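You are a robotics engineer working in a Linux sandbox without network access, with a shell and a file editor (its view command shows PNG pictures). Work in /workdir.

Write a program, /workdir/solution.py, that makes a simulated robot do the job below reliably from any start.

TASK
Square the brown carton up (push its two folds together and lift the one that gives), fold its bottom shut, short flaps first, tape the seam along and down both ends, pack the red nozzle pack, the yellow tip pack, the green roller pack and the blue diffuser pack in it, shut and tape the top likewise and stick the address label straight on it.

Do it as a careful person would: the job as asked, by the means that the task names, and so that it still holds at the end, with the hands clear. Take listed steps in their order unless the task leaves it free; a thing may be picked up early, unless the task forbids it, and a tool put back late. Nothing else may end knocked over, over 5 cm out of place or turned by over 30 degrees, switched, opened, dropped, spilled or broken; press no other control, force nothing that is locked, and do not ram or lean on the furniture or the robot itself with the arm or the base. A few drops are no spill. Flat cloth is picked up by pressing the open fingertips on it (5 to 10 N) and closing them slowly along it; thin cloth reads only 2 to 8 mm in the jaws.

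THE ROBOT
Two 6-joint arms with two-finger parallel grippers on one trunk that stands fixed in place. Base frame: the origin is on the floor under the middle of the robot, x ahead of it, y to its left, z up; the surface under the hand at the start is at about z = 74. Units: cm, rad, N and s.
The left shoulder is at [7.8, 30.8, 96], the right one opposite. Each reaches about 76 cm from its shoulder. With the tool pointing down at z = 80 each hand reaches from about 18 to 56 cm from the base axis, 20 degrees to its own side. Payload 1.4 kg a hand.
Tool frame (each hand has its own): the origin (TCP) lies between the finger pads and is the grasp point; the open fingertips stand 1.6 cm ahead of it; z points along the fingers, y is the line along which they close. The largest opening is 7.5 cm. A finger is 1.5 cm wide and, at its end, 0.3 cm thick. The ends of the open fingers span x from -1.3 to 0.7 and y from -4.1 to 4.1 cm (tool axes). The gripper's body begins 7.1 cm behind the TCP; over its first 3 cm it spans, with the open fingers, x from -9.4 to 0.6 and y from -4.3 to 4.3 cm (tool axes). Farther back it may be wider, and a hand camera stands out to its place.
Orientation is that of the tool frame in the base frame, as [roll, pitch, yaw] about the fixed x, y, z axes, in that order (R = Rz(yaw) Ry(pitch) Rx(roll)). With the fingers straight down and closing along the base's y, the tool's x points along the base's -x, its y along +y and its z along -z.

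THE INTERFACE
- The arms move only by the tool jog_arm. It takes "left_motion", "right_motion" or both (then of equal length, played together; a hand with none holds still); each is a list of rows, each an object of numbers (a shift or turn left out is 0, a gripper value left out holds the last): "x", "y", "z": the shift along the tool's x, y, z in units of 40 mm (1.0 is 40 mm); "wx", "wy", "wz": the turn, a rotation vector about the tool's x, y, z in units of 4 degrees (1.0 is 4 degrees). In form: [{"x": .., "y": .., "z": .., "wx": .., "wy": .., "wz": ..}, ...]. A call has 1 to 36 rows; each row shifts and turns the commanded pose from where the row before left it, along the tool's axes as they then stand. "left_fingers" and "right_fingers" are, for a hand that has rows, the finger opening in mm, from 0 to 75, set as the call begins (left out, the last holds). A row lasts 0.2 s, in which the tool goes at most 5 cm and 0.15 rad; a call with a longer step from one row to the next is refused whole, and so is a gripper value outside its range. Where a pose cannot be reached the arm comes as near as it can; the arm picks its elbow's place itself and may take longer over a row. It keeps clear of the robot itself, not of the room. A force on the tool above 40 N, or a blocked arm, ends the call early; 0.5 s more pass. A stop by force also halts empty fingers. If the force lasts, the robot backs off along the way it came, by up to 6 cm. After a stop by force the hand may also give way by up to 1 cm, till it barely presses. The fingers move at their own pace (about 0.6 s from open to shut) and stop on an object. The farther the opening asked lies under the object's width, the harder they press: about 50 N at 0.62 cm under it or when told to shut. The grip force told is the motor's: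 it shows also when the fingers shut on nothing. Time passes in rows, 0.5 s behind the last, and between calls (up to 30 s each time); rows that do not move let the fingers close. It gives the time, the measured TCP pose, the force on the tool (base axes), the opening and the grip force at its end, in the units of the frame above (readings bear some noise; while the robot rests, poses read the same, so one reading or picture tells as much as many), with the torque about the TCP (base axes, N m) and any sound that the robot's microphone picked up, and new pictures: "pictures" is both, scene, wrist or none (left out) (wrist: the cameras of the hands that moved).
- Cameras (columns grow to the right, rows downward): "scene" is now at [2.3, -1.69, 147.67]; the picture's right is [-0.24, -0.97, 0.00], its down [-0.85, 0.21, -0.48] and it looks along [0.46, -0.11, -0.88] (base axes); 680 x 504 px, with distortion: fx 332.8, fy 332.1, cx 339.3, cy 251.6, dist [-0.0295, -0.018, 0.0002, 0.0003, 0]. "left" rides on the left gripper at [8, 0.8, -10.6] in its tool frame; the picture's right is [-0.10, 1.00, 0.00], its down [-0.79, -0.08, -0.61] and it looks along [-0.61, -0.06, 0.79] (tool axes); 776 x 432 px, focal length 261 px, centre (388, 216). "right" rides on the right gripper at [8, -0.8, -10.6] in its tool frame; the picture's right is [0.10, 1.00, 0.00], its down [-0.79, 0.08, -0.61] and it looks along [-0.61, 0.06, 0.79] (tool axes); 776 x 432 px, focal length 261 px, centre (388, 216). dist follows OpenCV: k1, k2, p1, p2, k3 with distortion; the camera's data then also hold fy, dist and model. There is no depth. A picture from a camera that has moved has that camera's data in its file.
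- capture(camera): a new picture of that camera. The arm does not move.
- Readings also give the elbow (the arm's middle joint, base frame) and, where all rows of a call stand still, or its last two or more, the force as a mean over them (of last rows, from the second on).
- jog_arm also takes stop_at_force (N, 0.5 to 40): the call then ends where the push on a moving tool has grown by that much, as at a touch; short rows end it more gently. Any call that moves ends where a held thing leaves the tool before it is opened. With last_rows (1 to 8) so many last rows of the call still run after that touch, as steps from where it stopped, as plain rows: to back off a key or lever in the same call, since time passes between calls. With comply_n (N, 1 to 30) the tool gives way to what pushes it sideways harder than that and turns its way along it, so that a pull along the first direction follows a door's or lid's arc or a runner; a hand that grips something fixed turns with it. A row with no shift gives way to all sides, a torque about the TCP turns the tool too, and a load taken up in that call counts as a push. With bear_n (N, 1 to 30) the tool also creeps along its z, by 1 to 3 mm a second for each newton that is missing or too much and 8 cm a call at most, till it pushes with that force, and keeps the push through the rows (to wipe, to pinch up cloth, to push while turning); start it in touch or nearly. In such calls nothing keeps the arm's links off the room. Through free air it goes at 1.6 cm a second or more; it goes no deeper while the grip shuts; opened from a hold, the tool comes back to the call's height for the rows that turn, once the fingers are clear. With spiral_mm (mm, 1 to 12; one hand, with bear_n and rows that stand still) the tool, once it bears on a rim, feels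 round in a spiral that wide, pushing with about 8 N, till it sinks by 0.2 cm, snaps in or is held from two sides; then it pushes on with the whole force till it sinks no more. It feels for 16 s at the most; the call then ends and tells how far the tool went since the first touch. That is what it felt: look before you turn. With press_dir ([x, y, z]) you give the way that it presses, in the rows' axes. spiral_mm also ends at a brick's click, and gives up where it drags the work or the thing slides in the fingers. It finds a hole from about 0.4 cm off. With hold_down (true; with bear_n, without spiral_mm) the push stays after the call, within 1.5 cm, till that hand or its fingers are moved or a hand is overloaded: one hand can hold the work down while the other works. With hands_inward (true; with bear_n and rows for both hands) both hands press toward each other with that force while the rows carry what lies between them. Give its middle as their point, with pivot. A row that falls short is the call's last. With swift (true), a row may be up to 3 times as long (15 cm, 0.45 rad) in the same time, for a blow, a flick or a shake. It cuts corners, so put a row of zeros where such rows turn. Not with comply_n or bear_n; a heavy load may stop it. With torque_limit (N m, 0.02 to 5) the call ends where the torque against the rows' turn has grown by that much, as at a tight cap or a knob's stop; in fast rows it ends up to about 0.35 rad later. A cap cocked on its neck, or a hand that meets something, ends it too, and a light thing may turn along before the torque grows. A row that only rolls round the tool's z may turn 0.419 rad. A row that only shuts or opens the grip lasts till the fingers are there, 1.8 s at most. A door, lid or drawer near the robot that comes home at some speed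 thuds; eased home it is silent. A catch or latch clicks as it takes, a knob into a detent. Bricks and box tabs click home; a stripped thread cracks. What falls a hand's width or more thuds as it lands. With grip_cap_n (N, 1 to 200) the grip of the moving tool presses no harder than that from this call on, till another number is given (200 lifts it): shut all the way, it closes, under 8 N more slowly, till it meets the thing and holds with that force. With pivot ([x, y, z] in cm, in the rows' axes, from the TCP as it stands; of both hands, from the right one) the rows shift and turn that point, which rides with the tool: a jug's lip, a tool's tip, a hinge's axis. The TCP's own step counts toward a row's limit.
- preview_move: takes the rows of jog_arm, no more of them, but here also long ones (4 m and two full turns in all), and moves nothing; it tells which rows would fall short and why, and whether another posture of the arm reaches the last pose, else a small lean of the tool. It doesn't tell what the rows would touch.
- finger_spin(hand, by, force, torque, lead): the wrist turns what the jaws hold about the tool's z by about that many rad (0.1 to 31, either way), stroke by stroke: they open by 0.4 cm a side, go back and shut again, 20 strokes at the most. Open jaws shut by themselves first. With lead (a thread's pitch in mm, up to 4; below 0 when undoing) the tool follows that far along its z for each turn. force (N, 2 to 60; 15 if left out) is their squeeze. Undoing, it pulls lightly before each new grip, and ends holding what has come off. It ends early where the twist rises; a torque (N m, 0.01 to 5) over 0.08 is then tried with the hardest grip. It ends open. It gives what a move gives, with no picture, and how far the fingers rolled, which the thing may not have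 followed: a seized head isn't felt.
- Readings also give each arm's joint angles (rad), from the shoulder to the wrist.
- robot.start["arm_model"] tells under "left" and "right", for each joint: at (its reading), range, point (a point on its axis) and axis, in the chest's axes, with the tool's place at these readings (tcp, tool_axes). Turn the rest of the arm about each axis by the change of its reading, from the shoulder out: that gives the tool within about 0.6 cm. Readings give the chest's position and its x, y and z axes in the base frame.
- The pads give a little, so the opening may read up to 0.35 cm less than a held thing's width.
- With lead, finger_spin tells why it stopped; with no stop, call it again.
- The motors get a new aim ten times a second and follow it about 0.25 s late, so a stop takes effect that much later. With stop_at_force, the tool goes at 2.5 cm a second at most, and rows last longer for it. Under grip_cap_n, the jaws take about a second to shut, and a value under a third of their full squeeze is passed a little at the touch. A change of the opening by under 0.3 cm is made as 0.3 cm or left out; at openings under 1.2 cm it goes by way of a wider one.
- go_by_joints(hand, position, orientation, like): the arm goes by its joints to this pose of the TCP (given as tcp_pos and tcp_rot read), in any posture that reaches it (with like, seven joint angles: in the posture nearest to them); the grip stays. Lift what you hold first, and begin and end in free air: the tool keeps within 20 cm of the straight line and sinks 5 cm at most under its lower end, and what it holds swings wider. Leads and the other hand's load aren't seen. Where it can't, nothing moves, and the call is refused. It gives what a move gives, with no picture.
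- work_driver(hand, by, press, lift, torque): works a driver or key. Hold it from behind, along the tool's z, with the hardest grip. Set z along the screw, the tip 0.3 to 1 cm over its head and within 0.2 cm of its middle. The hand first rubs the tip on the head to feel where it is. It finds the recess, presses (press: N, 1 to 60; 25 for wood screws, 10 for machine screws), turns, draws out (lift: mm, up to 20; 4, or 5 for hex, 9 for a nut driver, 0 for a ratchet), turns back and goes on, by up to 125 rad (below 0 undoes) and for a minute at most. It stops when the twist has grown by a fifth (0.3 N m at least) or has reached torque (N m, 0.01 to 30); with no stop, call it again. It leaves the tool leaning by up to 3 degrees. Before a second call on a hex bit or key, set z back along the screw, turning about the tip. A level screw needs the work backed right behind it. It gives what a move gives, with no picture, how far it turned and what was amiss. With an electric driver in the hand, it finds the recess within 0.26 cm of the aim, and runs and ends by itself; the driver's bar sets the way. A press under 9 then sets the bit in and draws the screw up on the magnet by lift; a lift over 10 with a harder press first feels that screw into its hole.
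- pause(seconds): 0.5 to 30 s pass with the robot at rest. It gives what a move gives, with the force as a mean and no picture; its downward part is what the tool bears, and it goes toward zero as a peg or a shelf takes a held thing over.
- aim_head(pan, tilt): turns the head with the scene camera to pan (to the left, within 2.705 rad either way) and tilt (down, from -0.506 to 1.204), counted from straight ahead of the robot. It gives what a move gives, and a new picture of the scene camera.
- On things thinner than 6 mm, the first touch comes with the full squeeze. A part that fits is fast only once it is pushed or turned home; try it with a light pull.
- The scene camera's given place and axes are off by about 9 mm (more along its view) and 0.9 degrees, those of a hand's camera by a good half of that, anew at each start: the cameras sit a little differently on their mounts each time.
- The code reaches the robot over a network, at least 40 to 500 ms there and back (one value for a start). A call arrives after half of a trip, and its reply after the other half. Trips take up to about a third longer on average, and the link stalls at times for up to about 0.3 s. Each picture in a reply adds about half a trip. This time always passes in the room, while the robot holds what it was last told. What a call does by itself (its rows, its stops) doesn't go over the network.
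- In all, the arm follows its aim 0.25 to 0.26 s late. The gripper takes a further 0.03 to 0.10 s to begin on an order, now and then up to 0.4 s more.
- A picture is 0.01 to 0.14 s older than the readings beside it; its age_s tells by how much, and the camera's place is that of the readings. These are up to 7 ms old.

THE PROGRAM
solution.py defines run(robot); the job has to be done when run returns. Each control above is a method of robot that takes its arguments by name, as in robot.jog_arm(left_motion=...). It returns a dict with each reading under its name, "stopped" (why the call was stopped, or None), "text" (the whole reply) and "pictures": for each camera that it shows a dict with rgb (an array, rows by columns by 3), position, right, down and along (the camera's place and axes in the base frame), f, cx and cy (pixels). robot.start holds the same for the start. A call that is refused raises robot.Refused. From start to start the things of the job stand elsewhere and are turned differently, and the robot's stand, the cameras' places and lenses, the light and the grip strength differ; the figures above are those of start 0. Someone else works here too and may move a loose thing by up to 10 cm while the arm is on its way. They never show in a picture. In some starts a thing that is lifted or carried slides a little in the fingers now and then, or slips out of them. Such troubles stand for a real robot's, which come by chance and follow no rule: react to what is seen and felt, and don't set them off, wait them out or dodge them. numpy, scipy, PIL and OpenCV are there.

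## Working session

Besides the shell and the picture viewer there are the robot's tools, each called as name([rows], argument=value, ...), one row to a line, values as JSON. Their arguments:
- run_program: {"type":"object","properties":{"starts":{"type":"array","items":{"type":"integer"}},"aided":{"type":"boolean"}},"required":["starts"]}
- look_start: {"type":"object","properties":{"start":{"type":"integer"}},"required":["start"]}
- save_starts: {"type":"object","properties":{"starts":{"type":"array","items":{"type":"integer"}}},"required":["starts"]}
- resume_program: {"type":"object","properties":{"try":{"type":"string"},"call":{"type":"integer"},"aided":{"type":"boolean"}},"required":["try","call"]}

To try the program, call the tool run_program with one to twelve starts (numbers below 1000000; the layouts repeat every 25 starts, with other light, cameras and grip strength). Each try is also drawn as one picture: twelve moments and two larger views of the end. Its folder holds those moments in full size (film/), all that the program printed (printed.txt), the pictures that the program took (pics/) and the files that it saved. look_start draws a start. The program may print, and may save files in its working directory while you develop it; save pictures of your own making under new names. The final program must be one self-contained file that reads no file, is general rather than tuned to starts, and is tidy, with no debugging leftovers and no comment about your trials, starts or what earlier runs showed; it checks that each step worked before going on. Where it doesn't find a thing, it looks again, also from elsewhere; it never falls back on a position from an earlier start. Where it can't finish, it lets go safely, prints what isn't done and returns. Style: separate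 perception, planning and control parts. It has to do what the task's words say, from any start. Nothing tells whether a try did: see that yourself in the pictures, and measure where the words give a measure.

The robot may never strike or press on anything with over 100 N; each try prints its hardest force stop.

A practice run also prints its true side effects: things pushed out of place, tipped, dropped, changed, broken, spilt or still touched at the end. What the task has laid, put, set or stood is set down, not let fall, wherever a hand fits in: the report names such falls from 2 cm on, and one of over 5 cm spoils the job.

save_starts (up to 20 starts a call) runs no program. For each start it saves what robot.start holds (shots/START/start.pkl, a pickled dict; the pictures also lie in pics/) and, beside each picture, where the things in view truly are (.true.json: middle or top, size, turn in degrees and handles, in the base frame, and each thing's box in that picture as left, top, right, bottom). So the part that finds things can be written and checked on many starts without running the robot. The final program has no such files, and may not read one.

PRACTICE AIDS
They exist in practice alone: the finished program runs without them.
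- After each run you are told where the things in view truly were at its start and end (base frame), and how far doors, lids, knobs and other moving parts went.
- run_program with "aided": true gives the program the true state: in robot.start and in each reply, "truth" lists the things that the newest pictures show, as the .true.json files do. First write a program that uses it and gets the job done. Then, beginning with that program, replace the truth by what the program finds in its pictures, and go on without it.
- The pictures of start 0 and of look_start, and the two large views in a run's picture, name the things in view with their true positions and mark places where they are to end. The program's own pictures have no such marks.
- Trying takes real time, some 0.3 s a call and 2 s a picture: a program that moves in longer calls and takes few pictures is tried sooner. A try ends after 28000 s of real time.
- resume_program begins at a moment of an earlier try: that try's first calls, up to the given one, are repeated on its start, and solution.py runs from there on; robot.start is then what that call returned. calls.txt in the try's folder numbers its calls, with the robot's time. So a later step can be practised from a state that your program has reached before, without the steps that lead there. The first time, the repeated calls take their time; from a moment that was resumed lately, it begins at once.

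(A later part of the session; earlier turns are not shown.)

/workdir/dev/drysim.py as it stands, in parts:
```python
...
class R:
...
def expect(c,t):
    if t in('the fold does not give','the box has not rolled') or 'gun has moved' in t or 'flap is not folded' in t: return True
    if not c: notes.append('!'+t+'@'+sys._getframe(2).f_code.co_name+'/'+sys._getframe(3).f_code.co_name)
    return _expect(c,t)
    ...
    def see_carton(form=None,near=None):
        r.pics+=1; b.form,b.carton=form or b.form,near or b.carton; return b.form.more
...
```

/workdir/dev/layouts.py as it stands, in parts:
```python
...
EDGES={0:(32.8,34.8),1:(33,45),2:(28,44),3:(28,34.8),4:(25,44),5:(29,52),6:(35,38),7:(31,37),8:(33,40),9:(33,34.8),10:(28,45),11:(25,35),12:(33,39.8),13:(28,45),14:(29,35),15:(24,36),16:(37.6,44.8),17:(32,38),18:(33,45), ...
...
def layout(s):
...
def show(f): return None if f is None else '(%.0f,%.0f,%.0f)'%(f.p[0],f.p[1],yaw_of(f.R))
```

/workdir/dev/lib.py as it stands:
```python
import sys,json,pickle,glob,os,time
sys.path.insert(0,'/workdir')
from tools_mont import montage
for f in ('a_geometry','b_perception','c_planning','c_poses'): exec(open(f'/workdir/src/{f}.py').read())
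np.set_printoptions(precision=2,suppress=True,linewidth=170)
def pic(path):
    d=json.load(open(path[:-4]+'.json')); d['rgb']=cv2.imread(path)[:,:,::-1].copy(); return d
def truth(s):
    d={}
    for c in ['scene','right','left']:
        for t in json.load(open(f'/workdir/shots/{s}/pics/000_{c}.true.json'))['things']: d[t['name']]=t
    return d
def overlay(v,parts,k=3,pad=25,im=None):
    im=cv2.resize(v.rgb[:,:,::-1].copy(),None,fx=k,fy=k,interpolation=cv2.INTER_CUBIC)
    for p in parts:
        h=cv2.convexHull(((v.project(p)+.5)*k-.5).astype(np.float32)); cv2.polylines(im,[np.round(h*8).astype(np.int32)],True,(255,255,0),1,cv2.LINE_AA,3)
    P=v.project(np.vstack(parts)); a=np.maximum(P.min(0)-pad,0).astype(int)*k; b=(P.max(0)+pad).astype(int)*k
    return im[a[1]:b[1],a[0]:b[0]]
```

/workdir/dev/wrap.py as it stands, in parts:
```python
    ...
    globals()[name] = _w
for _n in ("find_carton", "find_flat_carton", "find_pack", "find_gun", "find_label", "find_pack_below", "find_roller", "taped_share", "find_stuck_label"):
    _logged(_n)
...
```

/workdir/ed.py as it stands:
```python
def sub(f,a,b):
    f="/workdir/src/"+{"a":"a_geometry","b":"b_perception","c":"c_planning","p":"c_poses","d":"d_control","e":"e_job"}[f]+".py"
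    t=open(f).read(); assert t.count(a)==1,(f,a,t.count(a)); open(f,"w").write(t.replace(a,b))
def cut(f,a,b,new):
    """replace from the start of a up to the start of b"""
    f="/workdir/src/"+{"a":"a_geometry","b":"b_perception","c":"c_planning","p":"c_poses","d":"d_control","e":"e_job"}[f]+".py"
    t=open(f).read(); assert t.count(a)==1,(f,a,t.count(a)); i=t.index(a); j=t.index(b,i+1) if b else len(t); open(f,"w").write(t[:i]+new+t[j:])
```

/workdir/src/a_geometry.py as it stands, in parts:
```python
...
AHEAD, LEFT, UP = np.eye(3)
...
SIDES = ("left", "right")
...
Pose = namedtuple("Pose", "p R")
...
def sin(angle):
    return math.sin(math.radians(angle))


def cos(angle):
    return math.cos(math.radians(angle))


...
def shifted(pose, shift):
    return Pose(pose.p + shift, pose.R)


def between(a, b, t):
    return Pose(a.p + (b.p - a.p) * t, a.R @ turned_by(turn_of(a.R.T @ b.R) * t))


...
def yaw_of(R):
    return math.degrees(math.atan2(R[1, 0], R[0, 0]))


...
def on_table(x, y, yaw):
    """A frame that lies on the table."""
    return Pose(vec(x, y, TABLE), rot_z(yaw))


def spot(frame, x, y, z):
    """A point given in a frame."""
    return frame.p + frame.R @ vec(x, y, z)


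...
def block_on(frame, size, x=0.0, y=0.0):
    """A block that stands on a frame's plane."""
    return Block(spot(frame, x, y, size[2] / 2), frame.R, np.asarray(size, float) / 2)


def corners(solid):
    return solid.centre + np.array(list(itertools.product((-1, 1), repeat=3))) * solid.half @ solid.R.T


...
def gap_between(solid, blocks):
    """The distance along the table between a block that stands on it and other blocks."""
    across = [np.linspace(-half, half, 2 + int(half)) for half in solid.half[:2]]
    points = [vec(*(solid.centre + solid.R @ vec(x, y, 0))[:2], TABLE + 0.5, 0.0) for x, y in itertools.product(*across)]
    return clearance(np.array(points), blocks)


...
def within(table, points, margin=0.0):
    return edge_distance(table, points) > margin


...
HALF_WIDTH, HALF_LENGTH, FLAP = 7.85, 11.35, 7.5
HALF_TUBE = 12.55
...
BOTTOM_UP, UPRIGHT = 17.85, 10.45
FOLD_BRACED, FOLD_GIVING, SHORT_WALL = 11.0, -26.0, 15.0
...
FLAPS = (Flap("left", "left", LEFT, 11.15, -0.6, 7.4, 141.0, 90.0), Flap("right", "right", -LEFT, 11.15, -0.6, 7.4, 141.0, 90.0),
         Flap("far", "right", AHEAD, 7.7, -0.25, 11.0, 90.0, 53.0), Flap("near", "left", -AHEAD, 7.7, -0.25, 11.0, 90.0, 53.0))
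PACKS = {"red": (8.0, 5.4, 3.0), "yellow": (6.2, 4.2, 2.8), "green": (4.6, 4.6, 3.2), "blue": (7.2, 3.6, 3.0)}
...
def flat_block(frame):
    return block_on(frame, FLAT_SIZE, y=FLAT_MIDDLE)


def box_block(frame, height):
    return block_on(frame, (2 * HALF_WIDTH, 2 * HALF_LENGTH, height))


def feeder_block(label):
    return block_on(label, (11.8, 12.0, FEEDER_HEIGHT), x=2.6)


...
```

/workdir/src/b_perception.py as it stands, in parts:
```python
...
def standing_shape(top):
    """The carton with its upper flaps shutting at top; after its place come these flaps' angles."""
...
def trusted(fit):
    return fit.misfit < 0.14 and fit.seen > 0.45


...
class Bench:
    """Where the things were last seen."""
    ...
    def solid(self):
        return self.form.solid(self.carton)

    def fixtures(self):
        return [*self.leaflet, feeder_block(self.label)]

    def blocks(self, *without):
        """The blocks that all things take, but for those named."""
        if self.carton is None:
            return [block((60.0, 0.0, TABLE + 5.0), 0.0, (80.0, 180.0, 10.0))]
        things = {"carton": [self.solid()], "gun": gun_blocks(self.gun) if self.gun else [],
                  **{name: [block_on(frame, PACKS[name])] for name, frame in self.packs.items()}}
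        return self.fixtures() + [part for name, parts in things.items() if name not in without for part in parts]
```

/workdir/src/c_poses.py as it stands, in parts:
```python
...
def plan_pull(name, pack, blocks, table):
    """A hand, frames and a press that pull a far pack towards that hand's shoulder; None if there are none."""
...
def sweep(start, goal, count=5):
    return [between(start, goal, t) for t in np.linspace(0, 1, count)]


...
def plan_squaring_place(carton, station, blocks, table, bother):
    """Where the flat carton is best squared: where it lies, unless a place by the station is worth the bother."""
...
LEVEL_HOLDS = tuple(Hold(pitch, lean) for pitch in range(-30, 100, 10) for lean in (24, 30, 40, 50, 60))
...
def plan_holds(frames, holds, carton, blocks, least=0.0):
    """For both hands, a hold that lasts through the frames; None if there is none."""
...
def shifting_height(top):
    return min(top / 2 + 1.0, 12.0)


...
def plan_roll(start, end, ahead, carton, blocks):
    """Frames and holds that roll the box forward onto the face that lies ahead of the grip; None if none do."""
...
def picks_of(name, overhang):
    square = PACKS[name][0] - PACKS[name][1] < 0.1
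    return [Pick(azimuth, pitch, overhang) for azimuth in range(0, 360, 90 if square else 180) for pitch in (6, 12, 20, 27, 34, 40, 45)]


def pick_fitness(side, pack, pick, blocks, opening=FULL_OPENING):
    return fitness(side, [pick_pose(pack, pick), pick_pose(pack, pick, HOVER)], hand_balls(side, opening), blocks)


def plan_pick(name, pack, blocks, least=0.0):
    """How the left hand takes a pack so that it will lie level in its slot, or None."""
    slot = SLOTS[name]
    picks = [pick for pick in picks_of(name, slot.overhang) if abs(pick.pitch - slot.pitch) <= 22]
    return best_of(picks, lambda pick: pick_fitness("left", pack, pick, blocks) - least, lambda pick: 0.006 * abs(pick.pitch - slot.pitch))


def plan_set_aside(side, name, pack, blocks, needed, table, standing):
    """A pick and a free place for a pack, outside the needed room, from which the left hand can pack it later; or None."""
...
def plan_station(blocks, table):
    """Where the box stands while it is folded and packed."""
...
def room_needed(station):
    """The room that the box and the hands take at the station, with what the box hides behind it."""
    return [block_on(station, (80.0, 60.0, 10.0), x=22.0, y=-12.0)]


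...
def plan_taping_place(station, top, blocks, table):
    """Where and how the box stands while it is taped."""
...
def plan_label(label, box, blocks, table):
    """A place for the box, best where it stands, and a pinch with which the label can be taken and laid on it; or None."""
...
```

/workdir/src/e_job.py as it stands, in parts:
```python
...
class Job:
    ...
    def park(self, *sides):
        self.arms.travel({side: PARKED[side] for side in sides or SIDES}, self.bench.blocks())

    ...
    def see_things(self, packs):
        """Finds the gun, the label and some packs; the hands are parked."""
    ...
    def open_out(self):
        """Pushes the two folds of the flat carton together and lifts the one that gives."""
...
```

```bash
cd /workdir; python3 - <<'EOF'
from ed import sub,cut
sub('p','''def shifting_height(top):
    return min(top / 2 + 1.0, 12.0)


def plan_shift(box, goal, carton, blocks):
    """Frames and holds that slide and turn the box to a goal or part of the way; None if none do."""''','''def plan_shift(box, goal, form, blocks):
    """Frames and holds that slide and turn the box to a goal or part of the way; None if none do."""''')
sub('p','UP * shifting_height(2 * carton.half[2])','UP * form.firm')
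sub('p','holds = plan_holds(frames, LEVEL_HOLDS, carton, blocks)','holds = plan_holds(frames, LEVEL_HOLDS, form.solid(box), blocks)')
sub('p','UP * shifting_height(UPRIGHT))','UP * shut_form(UPRIGHT).firm)')
sub('e','plan_shift(bench.carton, beyond, bench.solid()','plan_shift(bench.carton, beyond, bench.form')
cut('b','# A state of the carton: its shape','def trusted(fit):','''# A state of the carton: its shape, the expected further values of that shape, the block that it takes at a frame, and a
# height at which its ends are firm enough to be squeezed.
Form = namedtuple("Form", "shape more solid firm", defaults=[8.4])
FLAT = Form(flat_shape, (), flat_block)
LYING = Form(lying_shape, (), lambda frame: block_on(frame, (BOTTOM_UP, 2 * HALF_LENGTH, 2 * HALF_WIDTH)))


def tube_form(lean):
    over = -SHORT_WALL * cos(lean)
    return Form(tube_shape, (lean,), lambda frame: block_on(frame, (2 * HALF_TUBE, 2 * HALF_LENGTH + abs(over), 0.7 + SHORT_WALL * sin(lean)), y=over / 2))


def standing_form(top, folded=0):
    """The standing box with so many of its upper flaps folded."""
    angles = tuple(flap.rest * (number < folded) for number, flap in enumerate(FLAPS))
    return Form(standing_shape(top), angles, lambda frame: box_block(frame, top + FLAP * cos(min(angles))), top / 2 + 3.2)


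def shut_form(top):
    return Form(standing_shape(top), (), lambda frame: box_block(frame, top), top / 2 + 3.2)


''')
EOF
cd dev; cat > t_h2.py <<'EOF'
from layouts import *
for n in (0,8,12,17,20):
    L=layout(n); fx=[L['leaflet'],feeder_block(L['label'])]; st=plan_station(fx,L['table'])
    b=plan_taping_place(st,UPRIGHT,fx,L['table'])
    for dy in (0,3):
        box=on_table(*b.p[:2],yaw_of(b.R)+dy); place,pinch=plan_label(L['label'],box,fx,L['table'])
        fr=[shifted(box,UP*8.4)]*2
        print(n,show(box),show(place),pinch,plan_holds(fr,LEVEL_HOLDS,box_block(box,UPRIGHT),fx),plan_holds(fr,LEVEL_HOLDS,box_block(box,UPRIGHT),[]) is not None,(plan_shift(box,place,shut_form(UPRIGHT),fx) or [0,0])[1])
EOF
python3 t_h2.py
```

```text
0 (48,-8,58) (48,-24,45) Pinch(swing=-30, dip=20, camera=1) {'left': Hold(pitch=-20, lean=40), 'right': Hold(pitch=70, lean=24)} True {'left': Hold(pitch=-20, lean=40), 'right': Hold(pitch=70, lean=24)}
0 (48,-8,61) (48,-24,45) Pinch(swing=-30, dip=20, camera=1) None False 0
8 (48,-6,58) (48,-24,45) Pinch(swing=-30, dip=26, camera=1) {'left': Hold(pitch=-30, lean=40), 'right': Hold(pitch=60, lean=24)} True {'left': Hold(pitch=-20, lean=40), 'right': Hold(pitch=70, lean=24)}
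8 (48,-6,61) (48,-24,45) Pinch(swing=-30, dip=26, camera=1) {'left': Hold(pitch=-20, lean=40), 'right': Hold(pitch=70, lean=24)} True {'left': Hold(pitch=-20, lean=40), 'right': Hold(pitch=70, lean=24)}
12 (48,-6,58) (42,-15,0) Pinch(swing=0, dip=14, camera=-1) {'left': Hold(pitch=-30, lean=40), 'right': Hold(pitch=60, lean=24)} True {'left': Hold(pitch=-20, lean=40), 'right': Hold(pitch=60, lean=24)}
12 (48,-6,61) (42,-15,0) Pinch(swing=0, dip=14, camera=-1) {'left': Hold(pitch=-20, lean=40), 'right': Hold(pitch=70, lean=24)} True {'left': Hold(pitch=-20, lean=40), 'right': Hold(pitch=70, lean=24)}
17 (48,-6,58) (48,-18,0) Pinch(swing=0, dip=20, camera=-1) {'left': Hold(pitch=-30, lean=40), 'right': Hold(pitch=60, lean=24)} True {'left': Hold(pitch=0, lean=40), 'right': Hold(pitch=60, lean=24)}
17 (48,-6,61) (48,-18,0) Pinch(swing=0, dip=20, camera=-1) {'left': Hold(pitch=-20, lean=40), 'right': Hold(pitch=70, lean=24)} True {'left': Hold(pitch=0, lean=40), 'right': Hold(pitch=70, lean=24)}
20 (50,-6,54) (50,-18,0) Pinch(swing=0, dip=20, camera=-1) {'left': Hold(pitch=-30, lean=40), 'right': Hold(pitch=60, lean=24)} True {'left': Hold(pitch=10, lean=40), 'right': Hold(pitch=60, lean=24)}
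20 (50,-6,57) (50,-18,0) Pinch(swing=0, dip=20, camera=-1) {'left': Hold(pitch=-30, lean=40), 'right': Hold(pitch=70, lean=24)} True {'left': Hold(pitch=10, lean=40), 'right': Hold(pitch=70, lean=24)}
```

```bash
cd /workdir; python3 - <<'EOF'
from ed import sub,cut
cut('p','def plan_shift(box, goal, form, blocks):','def plan_roll(','''def plan_shift(box, goal, form, blocks):
    """Where the box can be slid and turned to, the goal or part of the way, with the frames and holds for it; or None."""
    for part, aside, least in itertools.product((1.0, 0.6, 0.35), (0.0, -4.5), (0.04, 0.0)):
        place = between(box, goal, part)
        frames = [Pose(spot(frame, aside, 0, form.firm), frame.R) for frame in sweep(box, place)]
        holds = plan_holds(frames, LEVEL_HOLDS, form.solid(box), blocks, least) if aside or least else None
        if holds:
            return place, frames, holds
    return None


''')
sub('p','''    for part, aside, least in itertools.product((1.0, 0.6, 0.35), (0.0, -4.5), (0.04, 0.0)):''','''    for part, (aside, least) in itertools.product((1.0, 0.6, 0.35), ((0.0, 0.04), (-4.5, 0.04), (0.0, 0.0), (-4.5, 0.0))):''')
sub('p',' if aside or least else None','')
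sub('e','''            frames, holds = expect(plan_shift(''','''            place, frames, holds = expect(plan_shift(''')
sub('e','self.see_carton(near=on_table(*frames[-1].p[:2], yaw_of(frames[-1].R)))','self.see_carton(near=place)')
EOF
cd dev; (python3 drysim.py $(seq 0 12) > /tmp/a.txt 2>&1 & python3 drysim.py $(seq 13 24) > /tmp/b.txt 2>&1; wait); cat /tmp/a.txt /tmp/b.txt | sed -e 's/tow([^ ]*/tow/g; s/[LR][rygb]([^ ]* //g; s/drag([^ ]* //g; s/calls.*cpu/cpu/' | cut -c1-420; python3 - <<'EOF'
from layouts import *
L=layout(23); print({k:show(v) for k,v in L['packs'].items()}, show(L['carton']), show(L['label']))
EOF
```

```text
0 OK 985s 372 cpu 16 roll shift(47,-6,57) tow shift(44,-3,-3) roll roll shift(47,-6,37) shift(46,-11,59) tow shift(45,-27,44)
1 OK 941s 360 cpu 8 roll shift(47,-6,57) tow shift(44,-3,-3) roll roll shift(48,-6,61) tow
2 OK 956s 352 cpu 9 roll shift(44,-6,61) shift(44,-3,-4) roll roll shift(44,-6,61) shift(44,-24,44)
3 OK 996s 376 cpu 12 roll shift(44,-6,61) tow shift(44,-3,-4) roll roll shift(44,-6,61) tow shift(44,-24,44)
4 OK 893s 332 cpu 7 roll shift(42,-9,61) shift(43,-6,-4) roll roll shift(42,-9,61)
5 OK 924s 357 cpu 5 roll shift(46,-6,61) tow shift(44,-3,-4) roll roll shift(46,-6,61) tow
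6 OK 962s 370 cpu 8 roll shift(48,-4,57) tow shift(45,-2,-3) roll roll shift(52,-6,57) tow
7 OK 905s 344 cpu 8 roll shift(47,-9,57) shift(43,-3,-3) roll roll shift(47,-9,61)
8 OK 975s 368 cpu 14 roll shift(47,-6,57) tow shift(44,-3,-3) roll roll shift(48,-6,61) tow shift(45,-27,44)
9 OK 995s 380 cpu 17 pull-green roll shift(47,-8,57) tow shift(43,-5,-3) roll roll shift(46,-6,37) shift(46,-11,59) tow
10 OK 980s 367 cpu 8 pull-blue roll shift(44,-6,61) tow shift(44,-3,-4) roll roll shift(44,-6,61) tow
11 OK 954s 362 cpu 9 drag:r -0.01 roll shift(42,-10,61) shift(42,-4,-4) roll roll shift(42,-10,61)
12 OK 955s 365 cpu 11 roll shift(47,-6,57) tow shift(44,-3,-3) roll roll shift(48,-6,61) tow shift(42,-15,-4)
13 OK 928s 352 cpu 6 roll shift(44,-6,61) tow shift(44,-3,-4) roll roll shift(44,-6,61) tow
14 OK 995s 376 cpu 9 roll shift(46,-6,61) tow shift(44,-3,-4) roll roll shift(46,-6,61) tow shift(46,-21,44)
15 OK 942s 351 cpu 12 roll shift(41,-8,61) shift(42,-4,-4) roll roll shift(41,-9,61) shift(35,-24,44)
16 OK 997s 378 cpu 11 pull-green roll shift(48,-3,57) tow shift(47,0,-3) roll roll shift(52,-3,57) tow
17 OK 1030s 385 cpu 10 pull-yellow pull-blue pull-blue pull-blue roll shift(47,-6,57) tow shift(44,-3,-3) roll roll shift(48,-6,61) tow shift(48,-18,-4)
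18 OK 913s 352 cpu 7 roll shift(47,-6,57) tow shift(44,-3,-3) roll roll shift(48,-6,61) tow
19 OK 978s 367 cpu 7 pull-blue roll shift(47,-6,57) tow shift(44,-3,-3) roll roll shift(45,-10,61) tow
20 OK 979s 372 cpu 10 pull-yellow roll shift(48,-3,57) tow shift(44,-3,-3) roll roll shift(48,-10,57) tow shift(46,-18,-3)
21 OK 1037s 391 cpu 7 pull-yellow pull-yellow pull-yellow roll shift(44,-6,61) tow shift(44,-3,-4) roll roll shift(44,-6,61) tow shift(44,-21,-4)
22 OK 932s 354 cpu 6 roll shift(42,-6,57) tow shift(44,-3,-3) roll roll shift(41,-6,61) tow
23 FAIL squaring the carton up 45s 20 cpu 2 !a pack can be neither taken nor pulled@square_up/<lambda>
24 OK 955s 358 cpu 13 roll shift(44,-6,61) tow shift(44,-3,-4) roll roll shift(44,-6,61) shift(44,-24,44)
{'red': '(35,6,-123)', 'yellow': '(50,11,69)', 'green': '(43,-11,49)', 'blue': '(62,-17,-83)'} (46,-28,0) (64,-2,0)
```

```bash
cd /workdir/dev; python3 drysim.py 23 21 17 | cut -c1-330; cat > t_p.py <<'EOF'
from layouts import *
for n in (23,21,17):
    L=layout(n); print(n,{k:show(v) for k,v in L['packs'].items()}, show(L['carton']), show(L['label']),EDGES[n])
    b=Bench(); b.table=L['table']; b.leaflet=[L['leaflet']]; b.label=L['label']; b.gun=L['gun']; b.carton=L['carton']; b.packs=dict(L['packs'])
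    for name,p in b.packs.items():
        print('  ',name,*['%s %.2f (free %.2f)'%(s,max(pick_fitness(s,p,k,b.blocks(name)) for k in picks_of(name,0)),max(pick_fitness(s,p,k,[]) for k in picks_of(name,0))) for s in SIDES])
EOF
python3 t_p.py
```

```text
23 FAIL squaring the carton up 45s 20 calls 2 pics cpu 2 Lr(41,28,-90) Lg(51,30,0) !a pack can be neither taken nor pulled@square_up/<lambda>
21 OK 1037s 391 calls 82 pics cpu 7 Lr(34,28,-90) Lb(46,30,-180) pull-yellow drag(54,-7,-168) pull-yellow drag(45,-7,-168) pull-yellow drag(36,-4,-168) Ly(56,25,-135) drag(44,-10,-3) roll shift(44,-6,61) tow(49,-64,10)(46,-64,17)(20,0,0) shift(44,-3,-4) roll roll shift(44,-6,61) tow(46,-64,17)(49,-64,10)(20,0,0) shift(44,-21,-4)
17 OK 1030s 385 calls 83 pics cpu 10 pull-yellow drag(54,4,83) Ly(51,32,-180) pull-blue drag(68,-3,124) pull-blue drag(60,1,124) pull-blue drag(52,5,124) Lb(61,28,-135) drag(44,-10,-3) roll shift(47,-6,57) tow(61,-61,15)(53,-58,29)(40,0,0) shift(44,-3,-3) roll roll shift(48,-6,61) tow(53,-58,29)(61,-61,15)(40,0,0) shift(48,-18,-
23 {'red': '(35,6,-123)', 'yellow': '(50,11,69)', 'green': '(43,-11,49)', 'blue': '(62,-17,-83)'} (46,-28,0) (64,-2,0) (28, 35)
   red left 0.15 (free 0.15) right 0.15 (free 0.15)
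   yellow left 0.15 (free 0.15) right 0.15 (free 0.15)
   green left 0.08 (free 0.15) right 0.15 (free 0.15)
   blue left -0.83 (free -0.83) right -0.39 (free -0.39)
21 {'red': '(39,-2,34)', 'yellow': '(63,-8,-168)', 'green': '(42,19,-144)', 'blue': '(53,15,102)'} (46,-22,0) (64,3,0) (28.2, 34.6)
   red left 0.15 (free 0.15) right 0.15 (free 0.15)
   yellow left -0.45 (free -0.45) right -0.08 (free 0.15)
   green left 0.15 (free 0.15) right 0.15 (free 0.15)
   blue left 0.15 (free 0.15) right -0.38 (free -0.38)
17 {'red': '(43,24,118)', 'yellow': '(62,0,83)', 'green': '(54,17,-129)', 'blue': '(69,-9,124)'} (52,-18,0) (69,8,0) (32, 38)
   red left 0.15 (free 0.15) right -0.50 (free -0.50)
   yellow left -0.51 (free -0.51) right -0.22 (free -0.22)
   green left 0.15 (free 0.15) right 0.01 (free 0.01)
   blue left -0.66 (free -0.66) right -0.84 (free -0.84)
```

```bash
cd /workdir/dev; cat > t_p.py <<'EOF'
from layouts import *
n=23
L=layout(n)
b=Bench(); b.table=L['table']; b.leaflet=[L['leaflet']]; b.label=L['label']; b.gun=L['gun']; b.carton=L['carton']; b.packs=dict(L['packs'])
st=plan_station(b.fixtures(),b.table); place=plan_squaring_place(b.carton,st,b.blocks('carton',*PACKS),b.table,0.06); print(show(st),show(place))
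needed=room_needed(st)+[flat_block(f) for f in sweep(b.carton,place)]+[block_on(place,(14,21,10),x=-2,y=FOLD_BRACED+9.5)]
b.packs['red']=on_table(41,27.5,-90); b.packs['green']=on_table(51,30,0); standing=[box_block(st,BOTTOM_UP)]
for y in np.arange(32.5,12,-2.5):
    row=''
    for x in np.arange(26,68,2.5):
        best='.'
        for az in (-90,-45,0,45):
            p=on_table(x,y,az); s=block_on(p,PACKS['yellow'])
            c='t' if not within(b.table,corners(s),2.5) else 'n' if gap_between(s,needed)<0 else 'g' if gap_between(s,b.blocks('yellow'))<2.8 else 'p' if not plan_pick('yellow',p,b.blocks('yellow')+standing,0.04) else 'Y'
            best=max(best,c,key='.tngpY'.index)
        row+=best
    print(y,row)
print(plan_set_aside('left','yellow',b.packs['yellow'],b.blocks('yellow'),needed,b.table,standing))
print(gap_between(block_on(b.packs['yellow'],PACKS['yellow']),needed), gap_between(block_on(b.packs['blue'],PACKS['blue']),b.blocks('blue')))
EOF
python3 t_p.py
```

```text
(44,-3,0) (44,-10,-3)
32.5 ttttttttttttttttt
30.0 ttttggggggggggYYY
27.5 tttggggggggggpYYY
25.0 tttggggggggggYYYY
22.5 tttgnnnnnnggYYYYY
20.0 tttgnnnnnnnYYYYYY
17.5 tttnnnnnnnnnYYYYY
15.0 tttnnnnnnnnnnnnnn
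12.5 tttnnnnnnnnnnnnnn
(Pick(azimuth=0, pitch=27, overhang=0.0), Pose(p=array([61., 30., 74.]), R=array([[ 1., -0.,  0.],
       [ 0.,  1.,  0.],
       [ 0.,  0.,  1.]])))
-0.5 1.6634169270456205
```

```bash
cd /workdir; python3 - <<'EOF'
from ed import sub,cut
sub('e','''            pulls = ((name, plan_pull(name, bench.packs[name], bench.blocks(name), bench.table)) for name in names[::-1])
''','''            pulls = ((name, plan_pull(name, bench.packs[name], bench.blocks(name, *nudged), bench.table))
                     for nudged in ((), ("carton",)) for name in names[::-1])
''')
sub('e','''        self.park()
        self.see_things([name])
''','''        self.park()
        self.see_things([name])
        self.see_carton()
''')
sub('e','''            expect(place, "there is no room to square the carton")
''','''            stays = expect(place, "there is no room to square the carton") is bench.carton
''')
sub('e','''            if place is bench.carton:
                self.open_out()''','''            if stays:
                self.open_out()''')
EOF
sed -i 's/"taped_share", "find_stuck_label"):/"taped_share", "find_stuck_label", "top_face", "find_roller_end"):/' dev/wrap.py
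cd dev; python3 drysim.py 23 | cut -c1-300; cd ..; ./mkdev.py
```

```text
23 OK 1026s 387 calls 87 pics cpu 13 Lr(41,28,-90) Lg(51,30,0) pull-blue drag(54,-19,-83) pull-blue drag(45,-21,-83) pull-blue drag(36,-23,-83) pull-blue drag(30,-24,-83) drag(44,-10,-3) roll shift(44,-6,61) tow(59,-64,27)(53,-58,27)(40,-12,0) shift(44,-3,-4) roll roll shift(44,-6,61) tow(53,-58,27)
```

run_program(starts=[0,1,2,5,6,9,12,16,17,21,23,24], aided=true)

```text
start 0: the program ran to its end; ended at 198 s after 82 calls; force stops 0; side effects: none; picture: runs/083_start0/film.png
truly, at the start (base frame, cm): brown carton middle [43.6, -23.1, 74.2], turned -72.0 degrees; red nozzle pack middle [43.4, -3.7, 75.5], turned 99.0 degrees; brown carton inside top [39.4, -24.6, 81.8], turned -72.0 degrees; yellow tip pack middle [39.0, 8.3, 75.4], turned -92.0 degrees; green roller pack middle [61.9, 4.9, 75.6], turned 133.0 degrees; blue diffuser pack middle [54.4, 15.4, 75.5], turned 33.0 degrees; address label middle [73.7, -6.7, 81.5], turned -87.0 degrees; brown carton left bottom flap middle [34.4, -22.5, 74.8], turned to 0.0 degrees (shut 90.0, open 0.0); brown carton front bottom flap middle [35.2, -25.9, 74.2], turned to 0.0 degrees (shut 90.0, open 0.0); brown carton left wall middle [42.5, -19.8, 74.8], turned to 2.0 degrees (shut 90.0, open 0.0); brown carton back bottom flap middle [39.9, -40.2, 75.1], turned to 0.0 degrees (shut 90.0, open 0.0); brown carton left top flap middle [50.6, -17.1, 74.8], turned to 0.0 degrees (shut 90.0, open 0.0); brown carton front top flap middle [52.0, -20.4, 74.2], turned to 0.0 degrees (shut 90.0, open 0.0); brown carton back wall middle [48.3, -37.4, 75.1], turned to 178.0 degrees (shut 90.0, open 0.0); brown carton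 back top flap middle [56.7, -34.6, 75.1], turned to 0.0 degrees (shut 90.0, open 0.0)
truly, at the end (base frame, cm): brown carton middle [32.8, -5.2, 86.6], turned -62.0 degrees; red nozzle pack middle [41.0, 27.2, 75.5], turned 91.0 degrees; brown carton inside top [39.6, -1.7, 91.1], turned -62.0 degrees; yellow tip pack middle [44.4, 14.6, 75.4], turned -85.0 degrees; green roller pack middle [61.9, 4.9, 75.6], turned 133.0 degrees; blue diffuser pack middle [54.4, 15.4, 75.5], turned 33.0 degrees; address label middle [73.7, -6.7, 81.5], turned -87.0 degrees; brown carton right bottom flap middle [45.6, -14.7, 95.1], turned to 1.5 degrees (shut 90.0, open 0.0); brown carton right wall middle [45.6, -14.8, 86.6], turned to 64.3 degrees (shut 90.0, open 0.0)
truly, parts that move: brown carton left bottom flap turns from 90 (shut) to 0 (open) degrees: 0 at the start, 0 to 6.8 on the way, 1.5 at the end; brown carton front bottom flap turns from 90 (shut) to 0 (open) degrees: 0 at the start, -3.5 to 0.1 on the way, -1.4 at the end; brown carton left wall turns from 90 (shut) to 0 (open) degrees: 2 at the start, 2 to 135 on the way, 64.3 at the end; brown carton back bottom flap turns from 90 (shut) to 0 (open) degrees: 0 at the start, -5.6 to 0 on the way, -1.3 at the end; brown carton left top flap turns from 90 (shut) to 0 (open) degrees: 0 at the start, 0 to 0 on the way, -0 at the end; brown carton front top flap turns from 90 (shut) to 0 (open) degrees: 0 at the start, 0 to 0.1 on the way, 0 at the end; brown carton back wall turns from 90 (shut) to 0 (open) degrees: 178 at the start, 45 to 178 on the way, 115.7 at the end; brown carton back top flap turns from 90 (shut) to 0 (open) degrees: 0 at the start, -1.3 to 0.6 on the way, -0 at the end
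FAILED folding its bottom shut: the carton is not seen as it should be | 198 s, 82 calls, 31 pics | ['the yellow pack has moved @ see_pack_below < take_pack', 'the left flap is not folded @ fold_flap < attempt', 'the carton is not seen as it should be @ see_carton < attempt']

start 1: the program ran to its end; ended at 376 s after 177 calls; force stops 0; side effects: none; picture: runs/083_start1/film.png
truly, at the start (base frame, cm): brown carton middle [51.5, -12.5, 74.2], turned -90.0 degrees; red nozzle pack middle [38.6, 6.5, 75.5], turned 79.0 degrees; brown carton inside top [47.0, -12.5, 81.8], turned -90.0 degrees; yellow tip pack middle [55.0, 19.5, 75.4], turned 113.0 degrees; green roller pack middle [53.9, 2.6, 75.6], turned 44.0 degrees; blue diffuser pack middle [39.2, 27.7, 75.5], turned 110.0 degrees; address label middle [69.0, 13.0, 81.5], turned -90.0 degrees; brown carton left bottom flap middle [43.0, -9.0, 74.8], turned to 0.0 degrees (shut 90.0, open 0.0); brown carton front bottom flap middle [42.6, -12.5, 74.2], turned to 0.0 degrees (shut 90.0, open 0.0); brown carton back bottom flap middle [42.6, -27.5, 75.1], turned to 0.0 degrees (shut 90.0, open 0.0); brown carton left wall middle [51.5, -9.0, 74.8], turned to 2.0 degrees (shut 90.0, open 0.0); brown carton back wall middle [51.5, -27.5, 75.1], turned to 178.0 degrees (shut 90.0, open 0.0); brown carton left top flap middle [60.0, -9.0, 74.8], turned to 0.0 degrees (shut 90.0, open 0.0); brown carton front top flap middle [60.4, -12.5, 74.2], turned to 0.0 degrees (shut 90.0, open 0.0); brown carton back top flap middle [60.4, -27.5, 75.1], turned to 0.0 degrees (shut 90.0, open 0.0); label feeder middle [71.6, 13.0, 77.7], turned -90.0 degrees
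truly, at the end (base frame, cm): brown carton middle [35.9, -2.1, 86.6], turned -99.0 degrees; red nozzle pack middle [48.2, 37.9, 75.5], turned 95.0 degrees; brown carton inside top [43.5, -3.4, 91.1], turned -99.0 degrees; yellow tip pack middle [55.0, 19.5, 75.4], turned 113.0 degrees; green roller pack middle [37.3, 37.1, 75.6], turned 4.0 degrees; blue diffuser pack middle [39.2, 27.7, 75.5], turned 110.0 degrees; address label middle [69.0, 13.0, 81.5], turned -90.0 degrees; red tape gun middle [53.9, -53.6, 76.9], turned 10.0 degrees
truly, parts that move: brown carton left bottom flap turns from 90 (shut) to 0 (open) degrees: 0 at the start, 0 to 111.2 on the way, 55.1 at the end; brown carton front bottom flap turns from 90 (shut) to 0 (open) degrees: 0 at the start, 0 to 4.5 on the way, 1.1 at the end; brown carton back bottom flap turns from 90 (shut) to 0 (open) degrees: 0 at the start, -1.3 to 4.8 on the way, 1 at the end; brown carton left wall turns from 90 (shut) to 0 (open) degrees: 2 at the start, 2 to 133.8 on the way, 89.8 at the end; brown carton back wall turns from 90 (shut) to 0 (open) degrees: 178 at the start, 46.2 to 178 on the way, 90.2 at the end; brown carton left top flap turns from 90 (shut) to 0 (open) degrees: 0 at the start, 0 to 0 on the way, -0 at the end; brown carton front top flap turns from 90 (shut) to 0 (open) degrees: 0 at the start, -1.5 to 2.5 on the way, 1.4 at the end; brown carton back top flap turns from 90 (shut) to 0 (open) degrees: 0 at the start, -0.1 to 0.8 on the way, -0 at the end
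FAILED folding its bottom shut: a move was stopped: stopped in row 6 (right hand): the arm was blocked (hand on something outside); the commanded pose is now the measured one | 376 s, 177 calls, 46 pics | ['a move was stopped: stopped in row 6 (right hand): the arm was blocked (hand on something outside); the commanded pose is now the measured one @ send < <genexpr>', 'a move was stopped: stopped in row 5 (right hand): the arm was blocked (hand on something outside); the commanded pose is now the measured one @ send < <genexpr>', 'a move was stopped: stopped in row 6 (right hand): the arm was blocked (hand on something outside); the commanded pose is now the measured one @ send < <genexpr>', 'a move was stopped: stopped in row 6 (right hand): the arm was blocked (hand on something outside); the commanded pose is now the measured one @ send < <genexpr>']

start 2: the program ran to its end; ended at 193 s after 90 calls; force stops 0; side effects: none; picture: runs/083_start2/film.png
truly, at the start (base frame, cm): brown carton middle [45.6, -16.2, 74.2], turned -69.0 degrees; red nozzle pack middle [37.4, 7.6, 75.5], turned -107.0 degrees; brown carton inside top [41.5, -17.8, 81.8], turned -69.0 degrees; yellow tip pack middle [46.6, 3.6, 75.4], turned 39.0 degrees; green roller pack middle [45.5, 16.4, 75.6], turned -167.0 degrees; blue diffuser pack middle [56.9, 10.3, 75.5], turned -8.0 degrees; address label middle [67.9, 3.1, 81.5], turned -77.0 degrees; brown carton left bottom flap middle [36.4, -16.0, 74.8], turned to 0.0 degrees (shut 90.0, open 0.0); brown carton front bottom flap middle [37.4, -19.4, 74.2], turned to 0.0 degrees (shut 90.0, open 0.0); brown carton left wall middle [44.3, -12.9, 74.8], turned to 2.0 degrees (shut 90.0, open 0.0); brown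 carton back bottom flap middle [42.8, -33.4, 75.1], turned to 0.0 degrees (shut 90.0, open 0.0); brown carton back wall middle [51.1, -30.1, 75.1], turned to 178.0 degrees (shut 90.0, open 0.0); brown carton left top flap middle [52.3, -9.8, 74.8], turned to 0.0 degrees (shut 90.0, open 0.0); brown carton front top flap middle [53.9, -13.0, 74.2], turned to 0.0 degrees (shut 90.0, open 0.0); brown carton back top flap middle [59.4, -26.9, 75.1], turned to 0.0 degrees (shut 90.0, open 0.0)
truly, at the end (base frame, cm): brown carton middle [32.7, -4.4, 86.6], turned -67.0 degrees; red nozzle pack middle [41.2, 37.2, 75.5], turned 4.0 degrees; brown carton inside top [39.7, -1.4, 91.1], turned -67.0 degrees; yellow tip pack middle [40.2, 27.7, 75.4], turned 1.0 degrees; green roller pack middle [45.0, 20.1, 75.6], turned -170.0 degrees; blue diffuser pack middle [56.9, 10.3, 75.5], turned -8.0 degrees; address label middle [67.9, 3.1, 81.5], turned -77.0 degrees; brown carton right bottom flap middle [44.6, -15.6, 95.1], turned to 4.7 degrees (shut 90.0, open 0.0); brown carton right wall middle [44.6, -15.9, 86.6], turned to 56.9 degrees (shut 90.0, open 0.0)
truly, parts that move: brown carton left bottom flap turns from 90 (shut) to 0 (open) degrees: 0 at the start, 0 to 13.9 on the way, 1.5 at the end; brown carton front bottom flap turns from 90 (shut) to 0 (open) degrees: 0 at the start, -5.4 to 0.1 on the way, -1.4 at the end; brown carton left wall turns from 90 (shut) to 0 (open) degrees: 2 at the start, 2 to 134.4 on the way, 56.9 at the end; brown carton back bottom flap turns from 90 (shut) to 0 (open) degrees: 0 at the start, -13.1 to 0 on the way, -1.5 at the end; brown carton back wall turns from 90 (shut) to 0 (open) degrees: 178 at the start, 45.6 to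 178 on the way, 123.1 at the end; brown carton left top flap turns from 90 (shut) to 0 (open) degrees: 0 at the start, 0 to 0 on the way, -0 at the end; brown carton front top flap turns from 90 (shut) to 0 (open) degrees: 0 at the start, 0 to 0.1 on the way, 0.1 at the end; brown carton back top flap turns from 90 (shut) to 0 (open) degrees: 0 at the start, -3.6 to 1.8 on the way, -0.3 at the end
FAILED folding its bottom shut: the carton is not seen as it should be | 192 s, 90 calls, 28 pics | ['the left flap is not folded @ fold_flap < attempt', 'the carton is not seen as it should be @ see_carton < attempt']

start 5: the program ran to its end; ended at 414 s after 184 calls; force stops 0; side effects: none; picture: runs/083_start5/film.png
truly, at the start (base frame, cm): brown carton middle [43.0, -13.4, 74.2], turned -96.0 degrees; red nozzle pack middle [39.0, 21.1, 75.5], turned -96.0 degrees; brown carton inside top [38.5, -13.0, 81.8], turned -96.0 degrees; yellow tip pack middle [34.0, 10.4, 75.4], turned -117.0 degrees; green roller pack middle [51.1, 8.7, 75.6], turned 92.0 degrees; blue diffuser pack middle [47.7, 25.8, 75.5], turned -115.0 degrees; address label middle [67.2, 13.6, 81.5], turned -99.0 degrees; brown carton left bottom flap middle [34.9, -9.1, 74.8], turned to 0.0 degrees (shut 90.0, open 0.0); brown carton front bottom flap middle [34.1, -12.5, 74.2], turned to 0.0 degrees (shut 90.0, open 0.0); brown carton left wall middle [43.3, -9.9, 74.8], turned to 2.0 degrees (shut 90.0, open 0.0); brown carton back bottom flap middle [32.7, -27.5, 75.1], turned to 0.0 degrees (shut 90.0, open 0.0); brown carton back wall middle [41.5, -28.3, 75.1], turned to 178.0 degrees (shut 90.0, open 0.0); brown carton left top flap middle [51.8, -10.7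, 74.8], turned to 0.0 degrees (shut 90.0, open 0.0); brown carton front top flap middle [51.8, -14.3, 74.2], turned to 0.0 degrees (shut 90.0, open 0.0); brown carton back top flap middle [50.4, -29.2, 75.1], turned to 0.0 degrees (shut 90.0, open 0.0); red tape gun middle [56.8, -42.5, 76.9], turned 15.0 degrees
truly, at the end (base frame, cm): brown carton middle [35.3, -2.3, 86.6], turned -98.0 degrees; red nozzle pack middle [39.8, 26.3, 75.5], turned -88.0 degrees; brown carton inside top [42.9, -3.4, 91.1], turned -98.0 degrees; yellow tip pack middle [40.1, 37.6, 75.4], turned 141.0 degrees; green roller pack middle [50.4, 42.5, 75.6], turned 141.0 degrees; blue diffuser pack middle [47.7, 25.8, 75.5], turned -115.0 degrees; address label middle [67.2, 13.6, 81.5], turned -99.0 degrees
truly, parts that move: brown carton left bottom flap turns from 90 (shut) to 0 (open) degrees: 0 at the start, 0 to 108.9 on the way, 57.8 at the end; brown carton front bottom flap turns from 90 (shut) to 0 (open) degrees: 0 at the start, 0 to 3.7 on the way, 1 at the end; brown carton left wall turns from 90 (shut) to 0 (open) degrees: 2 at the start, 2 to 135 on the way, 90.1 at the end; brown carton back bottom flap turns from 90 (shut) to 0 (open) degrees: 0 at the start, -1.8 to 4.5 on the way, 1 at the end; brown carton back wall turns from 90 (shut) to 0 (open) degrees: 178 at the start, 45 to 178 on the way, 89.9 at the end; brown carton left top flap turns from 90 (shut) to 0 (open) degrees: 0 at the start, 0 to 0 on the way, -0 at the end; brown carton front top flap turns from 90 (shut) to 0 (open) degrees: 0 at the start, -2.1 to 1.5 on the way, -0.1 at the end; brown carton back top flap turns from 90 (shut) to 0 (open) degrees: 0 at the start, -0.2 to 1.2 on the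 way, -0.1 at the end
FAILED folding its bottom shut: a move was stopped: stopped in row 6 (right hand): the arm was blocked (hand on something outside); the commanded pose is now the measured one | 414 s, 184 calls, 51 pics | ['the box has not rolled @ roll_box < stand_bottom_up', 'a move was stopped: stopped in row 6 (right hand): the arm was blocked (hand on something outside); the commanded pose is now the measured one @ send < <genexpr>', 'a move was stopped: stopped in row 6 (right hand): the arm was blocked (hand on something outside); the commanded pose is now the measured one @ send < <genexpr>', 'a move was stopped: stopped in row 6 (right hand): the arm was blocked (hand on something outside); the commanded pose is now the measured one @ send < <genexpr>', 'a move was stopped: stopped in row 6 (right hand): the arm was blocked (hand on something outside); the commanded pose is now the measured one @ send < <genexpr>']

start 6: the program ran to its end; ended at 204 s after 96 calls; force stops 0; side effects: none; picture: runs/083_start6/film.png
truly, at the start (base frame, cm): brown carton middle [44.1, -27.9, 74.2], turned -75.0 degrees; red nozzle pack middle [40.5, -5.5, 75.5], turned -46.0 degrees; brown carton inside top [39.8, -29.1, 81.8], turned -75.0 degrees; yellow tip pack middle [48.8, 20.5, 75.4], turned -120.0 degrees; green roller pack middle [51.9, -3.3, 75.6], turned -78.0 degrees; blue diffuser pack middle [58.0, 7.0, 75.5], turned -93.0 degrees; address label middle [70.0, 1.4, 81.5], turned -124.0 degrees; brown carton left bottom flap middle [35.0, -26.7, 74.8], turned to 0.0 degrees (shut 90.0, open 0.0); brown carton left wall middle [43.2, -24.5, 74.8], turned to 2.0 degrees (shut 90.0, open 0.0); brown carton front bottom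 flap middle [35.5, -30.2, 74.2], turned to 0.0 degrees (shut 90.0, open 0.0); brown carton left top flap middle [51.4, -22.3, 74.8], turned to 0.0 degrees (shut 90.0, open 0.0); brown carton front top flap middle [52.7, -25.6, 74.2], turned to 0.0 degrees (shut 90.0, open 0.0); brown carton back bottom flap middle [39.4, -44.7, 75.1], turned to 0.0 degrees (shut 90.0, open 0.0); brown carton back wall middle [47.9, -42.4, 75.1], turned to 178.0 degrees (shut 90.0, open 0.0); brown carton back top flap middle [56.5, -40.1, 75.1], turned to 0.0 degrees (shut 90.0, open 0.0)
truly, at the end (base frame, cm): brown carton middle [32.7, -5.2, 86.6], turned -63.0 degrees; red nozzle pack middle [38.7, 26.4, 75.5], turned -93.0 degrees; brown carton inside top [39.6, -1.8, 91.1], turned -63.0 degrees; yellow tip pack middle [48.8, 20.5, 75.4], turned -120.0 degrees; green roller pack middle [59.3, 26.7, 75.6], turned -139.0 degrees; blue diffuser pack middle [48.9, 30.1, 75.5], turned -2.0 degrees; address label middle [70.0, 1.4, 81.5], turned -124.0 degrees; brown carton right bottom flap middle [45.4, -15.3, 95.1], turned to 1.5 degrees (shut 90.0, open 0.0); brown carton right wall middle [45.4, -15.4, 86.6], turned to 61.1 degrees (shut 90.0, open 0.0)
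truly, parts that move: brown carton left bottom flap turns from 90 (shut) to 0 (open) degrees: 0 at the start, 0 to 5.5 on the way, 1.5 at the end; brown carton left wall turns from 90 (shut) to 0 (open) degrees: 2 at the start, 2 to 133.7 on the way, 61.1 at the end; brown carton front bottom flap turns from 90 (shut) to 0 (open) degrees: 0 at the start, -2.9 to 0.1 on the way, -1.4 at the end; brown carton left top flap turns from 90 (shut) to 0 (open) degrees: 0 at the start, 0 to 0 on the way, -0 at the end; brown carton front top flap turns from 90 (shut) to 0 (open) degrees: 0 at the start, 0 to 0.1 on the way, 0.1 at the end; brown carton back bottom flap turns from 90 (shut) to 0 (open) degrees: 0 at the start, -6.6 to 0 on the way, -1.4 at the end; brown carton back wall turns from 90 (shut) to 0 (open) degrees: 178 at the start, 46.3 to 178 on the way, 118.9 at the end; brown carton back top flap turns from 90 (shut) to 0 (open) degrees: 0 at the start, -1.6 to 0.5 on the way, -0.4 at the end
FAILED folding its bottom shut: the carton is not seen as it should be | 204 s, 96 calls, 27 pics | ['the left flap is not folded @ fold_flap < attempt', 'the carton is not seen as it should be @ see_carton < attempt']

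start 9: the program ran to its end; ended at 189 s after 76 calls; force stops 0; side effects: none; picture: runs/083_start9/film.png
truly, at the start (base frame, cm): brown carton middle [49.3, -23.9, 74.2], turned -88.0 degrees; red nozzle pack middle [42.9, -2.6, 75.5], turned 29.0 degrees; brown carton inside top [44.8, -24.0, 81.8], turned -88.0 degrees; yellow tip pack middle [59.0, -1.7, 75.4], turned -5.0 degrees; green roller pack middle [70.2, -3.0, 75.6], turned 174.0 degrees; blue diffuser pack middle [42.8, 22.8, 75.5], turned 62.0 degrees; address label middle [58.0, 14.9, 81.5], turned -103.0 degrees; brown carton left bottom flap middle [40.7, -20.6, 74.8], turned to 0.0 degrees (shut 90.0, open 0.0); brown carton front bottom flap middle [40.4, -24.2, 74.2], turned to 0.0 degrees (shut 90.0, open 0.0); brown carton left wall middle [49.2, -20.4, 74.8], turned to 2.0 degrees (shut 90.0, open 0.0); brown carton back bottom flap middle [40.8, -39.1, 75.1], turned to 0.0 degrees (shut 90.0, open 0.0); brown carton left top flap middle [57.7, -20.1, 74.8], turned to 0.0 degrees (shut 90.0, open 0.0); brown carton front top flap middle [58.1, -23.6, 74.2], turned to 0.0 degrees (shut 90.0, open 0.0); brown carton back wall middle [49.7, -38.9, 75.1], turned to 178.0 degrees (shut 90.0, open 0.0); brown carton back top flap middle [58.6, -38.6, 75.1], turned to 0.0 degrees (shut 90.0, open 0.0)
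truly, at the end (base frame, cm): brown carton middle [43.0, -12.0, 74.2], turned -94.0 degrees; red nozzle pack middle [63.6, 27.3, 75.5], turned 3.0 degrees; brown carton inside top [38.6, -11.7, 81.8], turned -94.0 degrees; yellow tip pack middle [51.9, 29.9, 75.4], turned 2.0 degrees; green roller pack middle [45.4, 14.6, 75.6], turned -138.0 degrees; blue diffuser pack middle [42.8, 22.8, 75.5], turned 62.0 degrees; address label middle [58.0, 14.9, 81.5], turned -103.0 degrees; brown carton right bottom flap middle [33.3, -29.9, 74.4], turned to -0.1 degrees (shut 90.0, open 0.0); brown carton back bottom flap middle [33.2, -26.4, 75.1], turned to 0.3 degrees (shut 90.0, open 0.0); brown carton right wall middle [41.8, -30.5, 74.4], turned to 2.0 degrees (shut 90.0, open 0.0); brown carton back wall middle [42.0, -27.0, 75.1], turned to 178.0 degrees (shut 90.0, open 0.0); brown carton right top flap middle [50.3, -31.1, 74.4], turned to -0.1 degrees (shut 90.0, open 0.0); brown carton back top flap middle [50.9, -27.6, 75.1], turned to 0.3 degrees (shut 90.0, open 0.0)
truly, parts that move: brown carton left bottom flap turns from 90 (shut) to 0 (open) degrees: 0 at the start, 0 to 0 on the way, 0 at the end; brown carton front bottom flap turns from 90 (shut) to 0 (open) degrees: 0 at the start, 0 to 0.1 on the way, 0.1 at the end; brown carton left wall turns from 90 (shut) to 0 (open) degrees: 2 at the start, 2 to 2.1 on the way, 2.1 at the end; brown carton back bottom flap turns from 90 (shut) to 0 (open) degrees: 0 at the start, 0 to 0.3 on the way, 0.3 at the end; brown carton left top flap turns from 90 (shut) to 0 (open) degrees: 0 at the start, 0 to 0 on the way, 0 at the end; brown carton front top flap turns from 90 (shut) to 0 (open) degrees: 0 at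 the start, 0 to 0 on the way, 0 at the end; brown carton back wall turns from 90 (shut) to 0 (open) degrees: 178 at the start, 177.9 to 178 on the way, 178 at the end; brown carton back top flap turns from 90 (shut) to 0 (open) degrees: 0 at the start, 0 to 0.3 on the way, 0.3 at the end
CRASH Traceback (most recent call last):
  File "solution.py", line 2285, in run
    try: step()
         ~~~~^^
  File "solution.py", line 2144, in <lambda>
    ("squaring the carton up", lambda: attempt(self.square_up, tries=6)),
                                       ~~~~~~~^^^^^^^^^^^^^^^^^^^^^^^^^
  File "solution.py", line 2277, in _attempt
    keep("c%d" % proxy.n, -1); note("--- attempt", step.__name__, "at call", proxy.n); return attempt(step, *a, **k)
                                                                                              ~~~~~~~^^^^^^^^^^^^^^^
  File "solution.py", line 1620, in attempt
    return step(*arguments)
  File "solution.py", line 1749, in square_up
    self.bend_again()
    ~~~~~~~~~~~~~~~^^
  File "solution.py", line 1787, in bend_again
    arms, carton, (lean,) = self.arms, self.bench.carton, self.bench.form.more
                  ^^^^^^^
ValueError: not enough values to unpack (expected 1, got 0)
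 | 185 s, 76 calls, 23 pics | ['the fold does not give @ open_out < square_up']

start 12: the program ran to its end; ended at 275 s after 111 calls; force stops 0; side effects: none; picture: runs/083_start12/film.png
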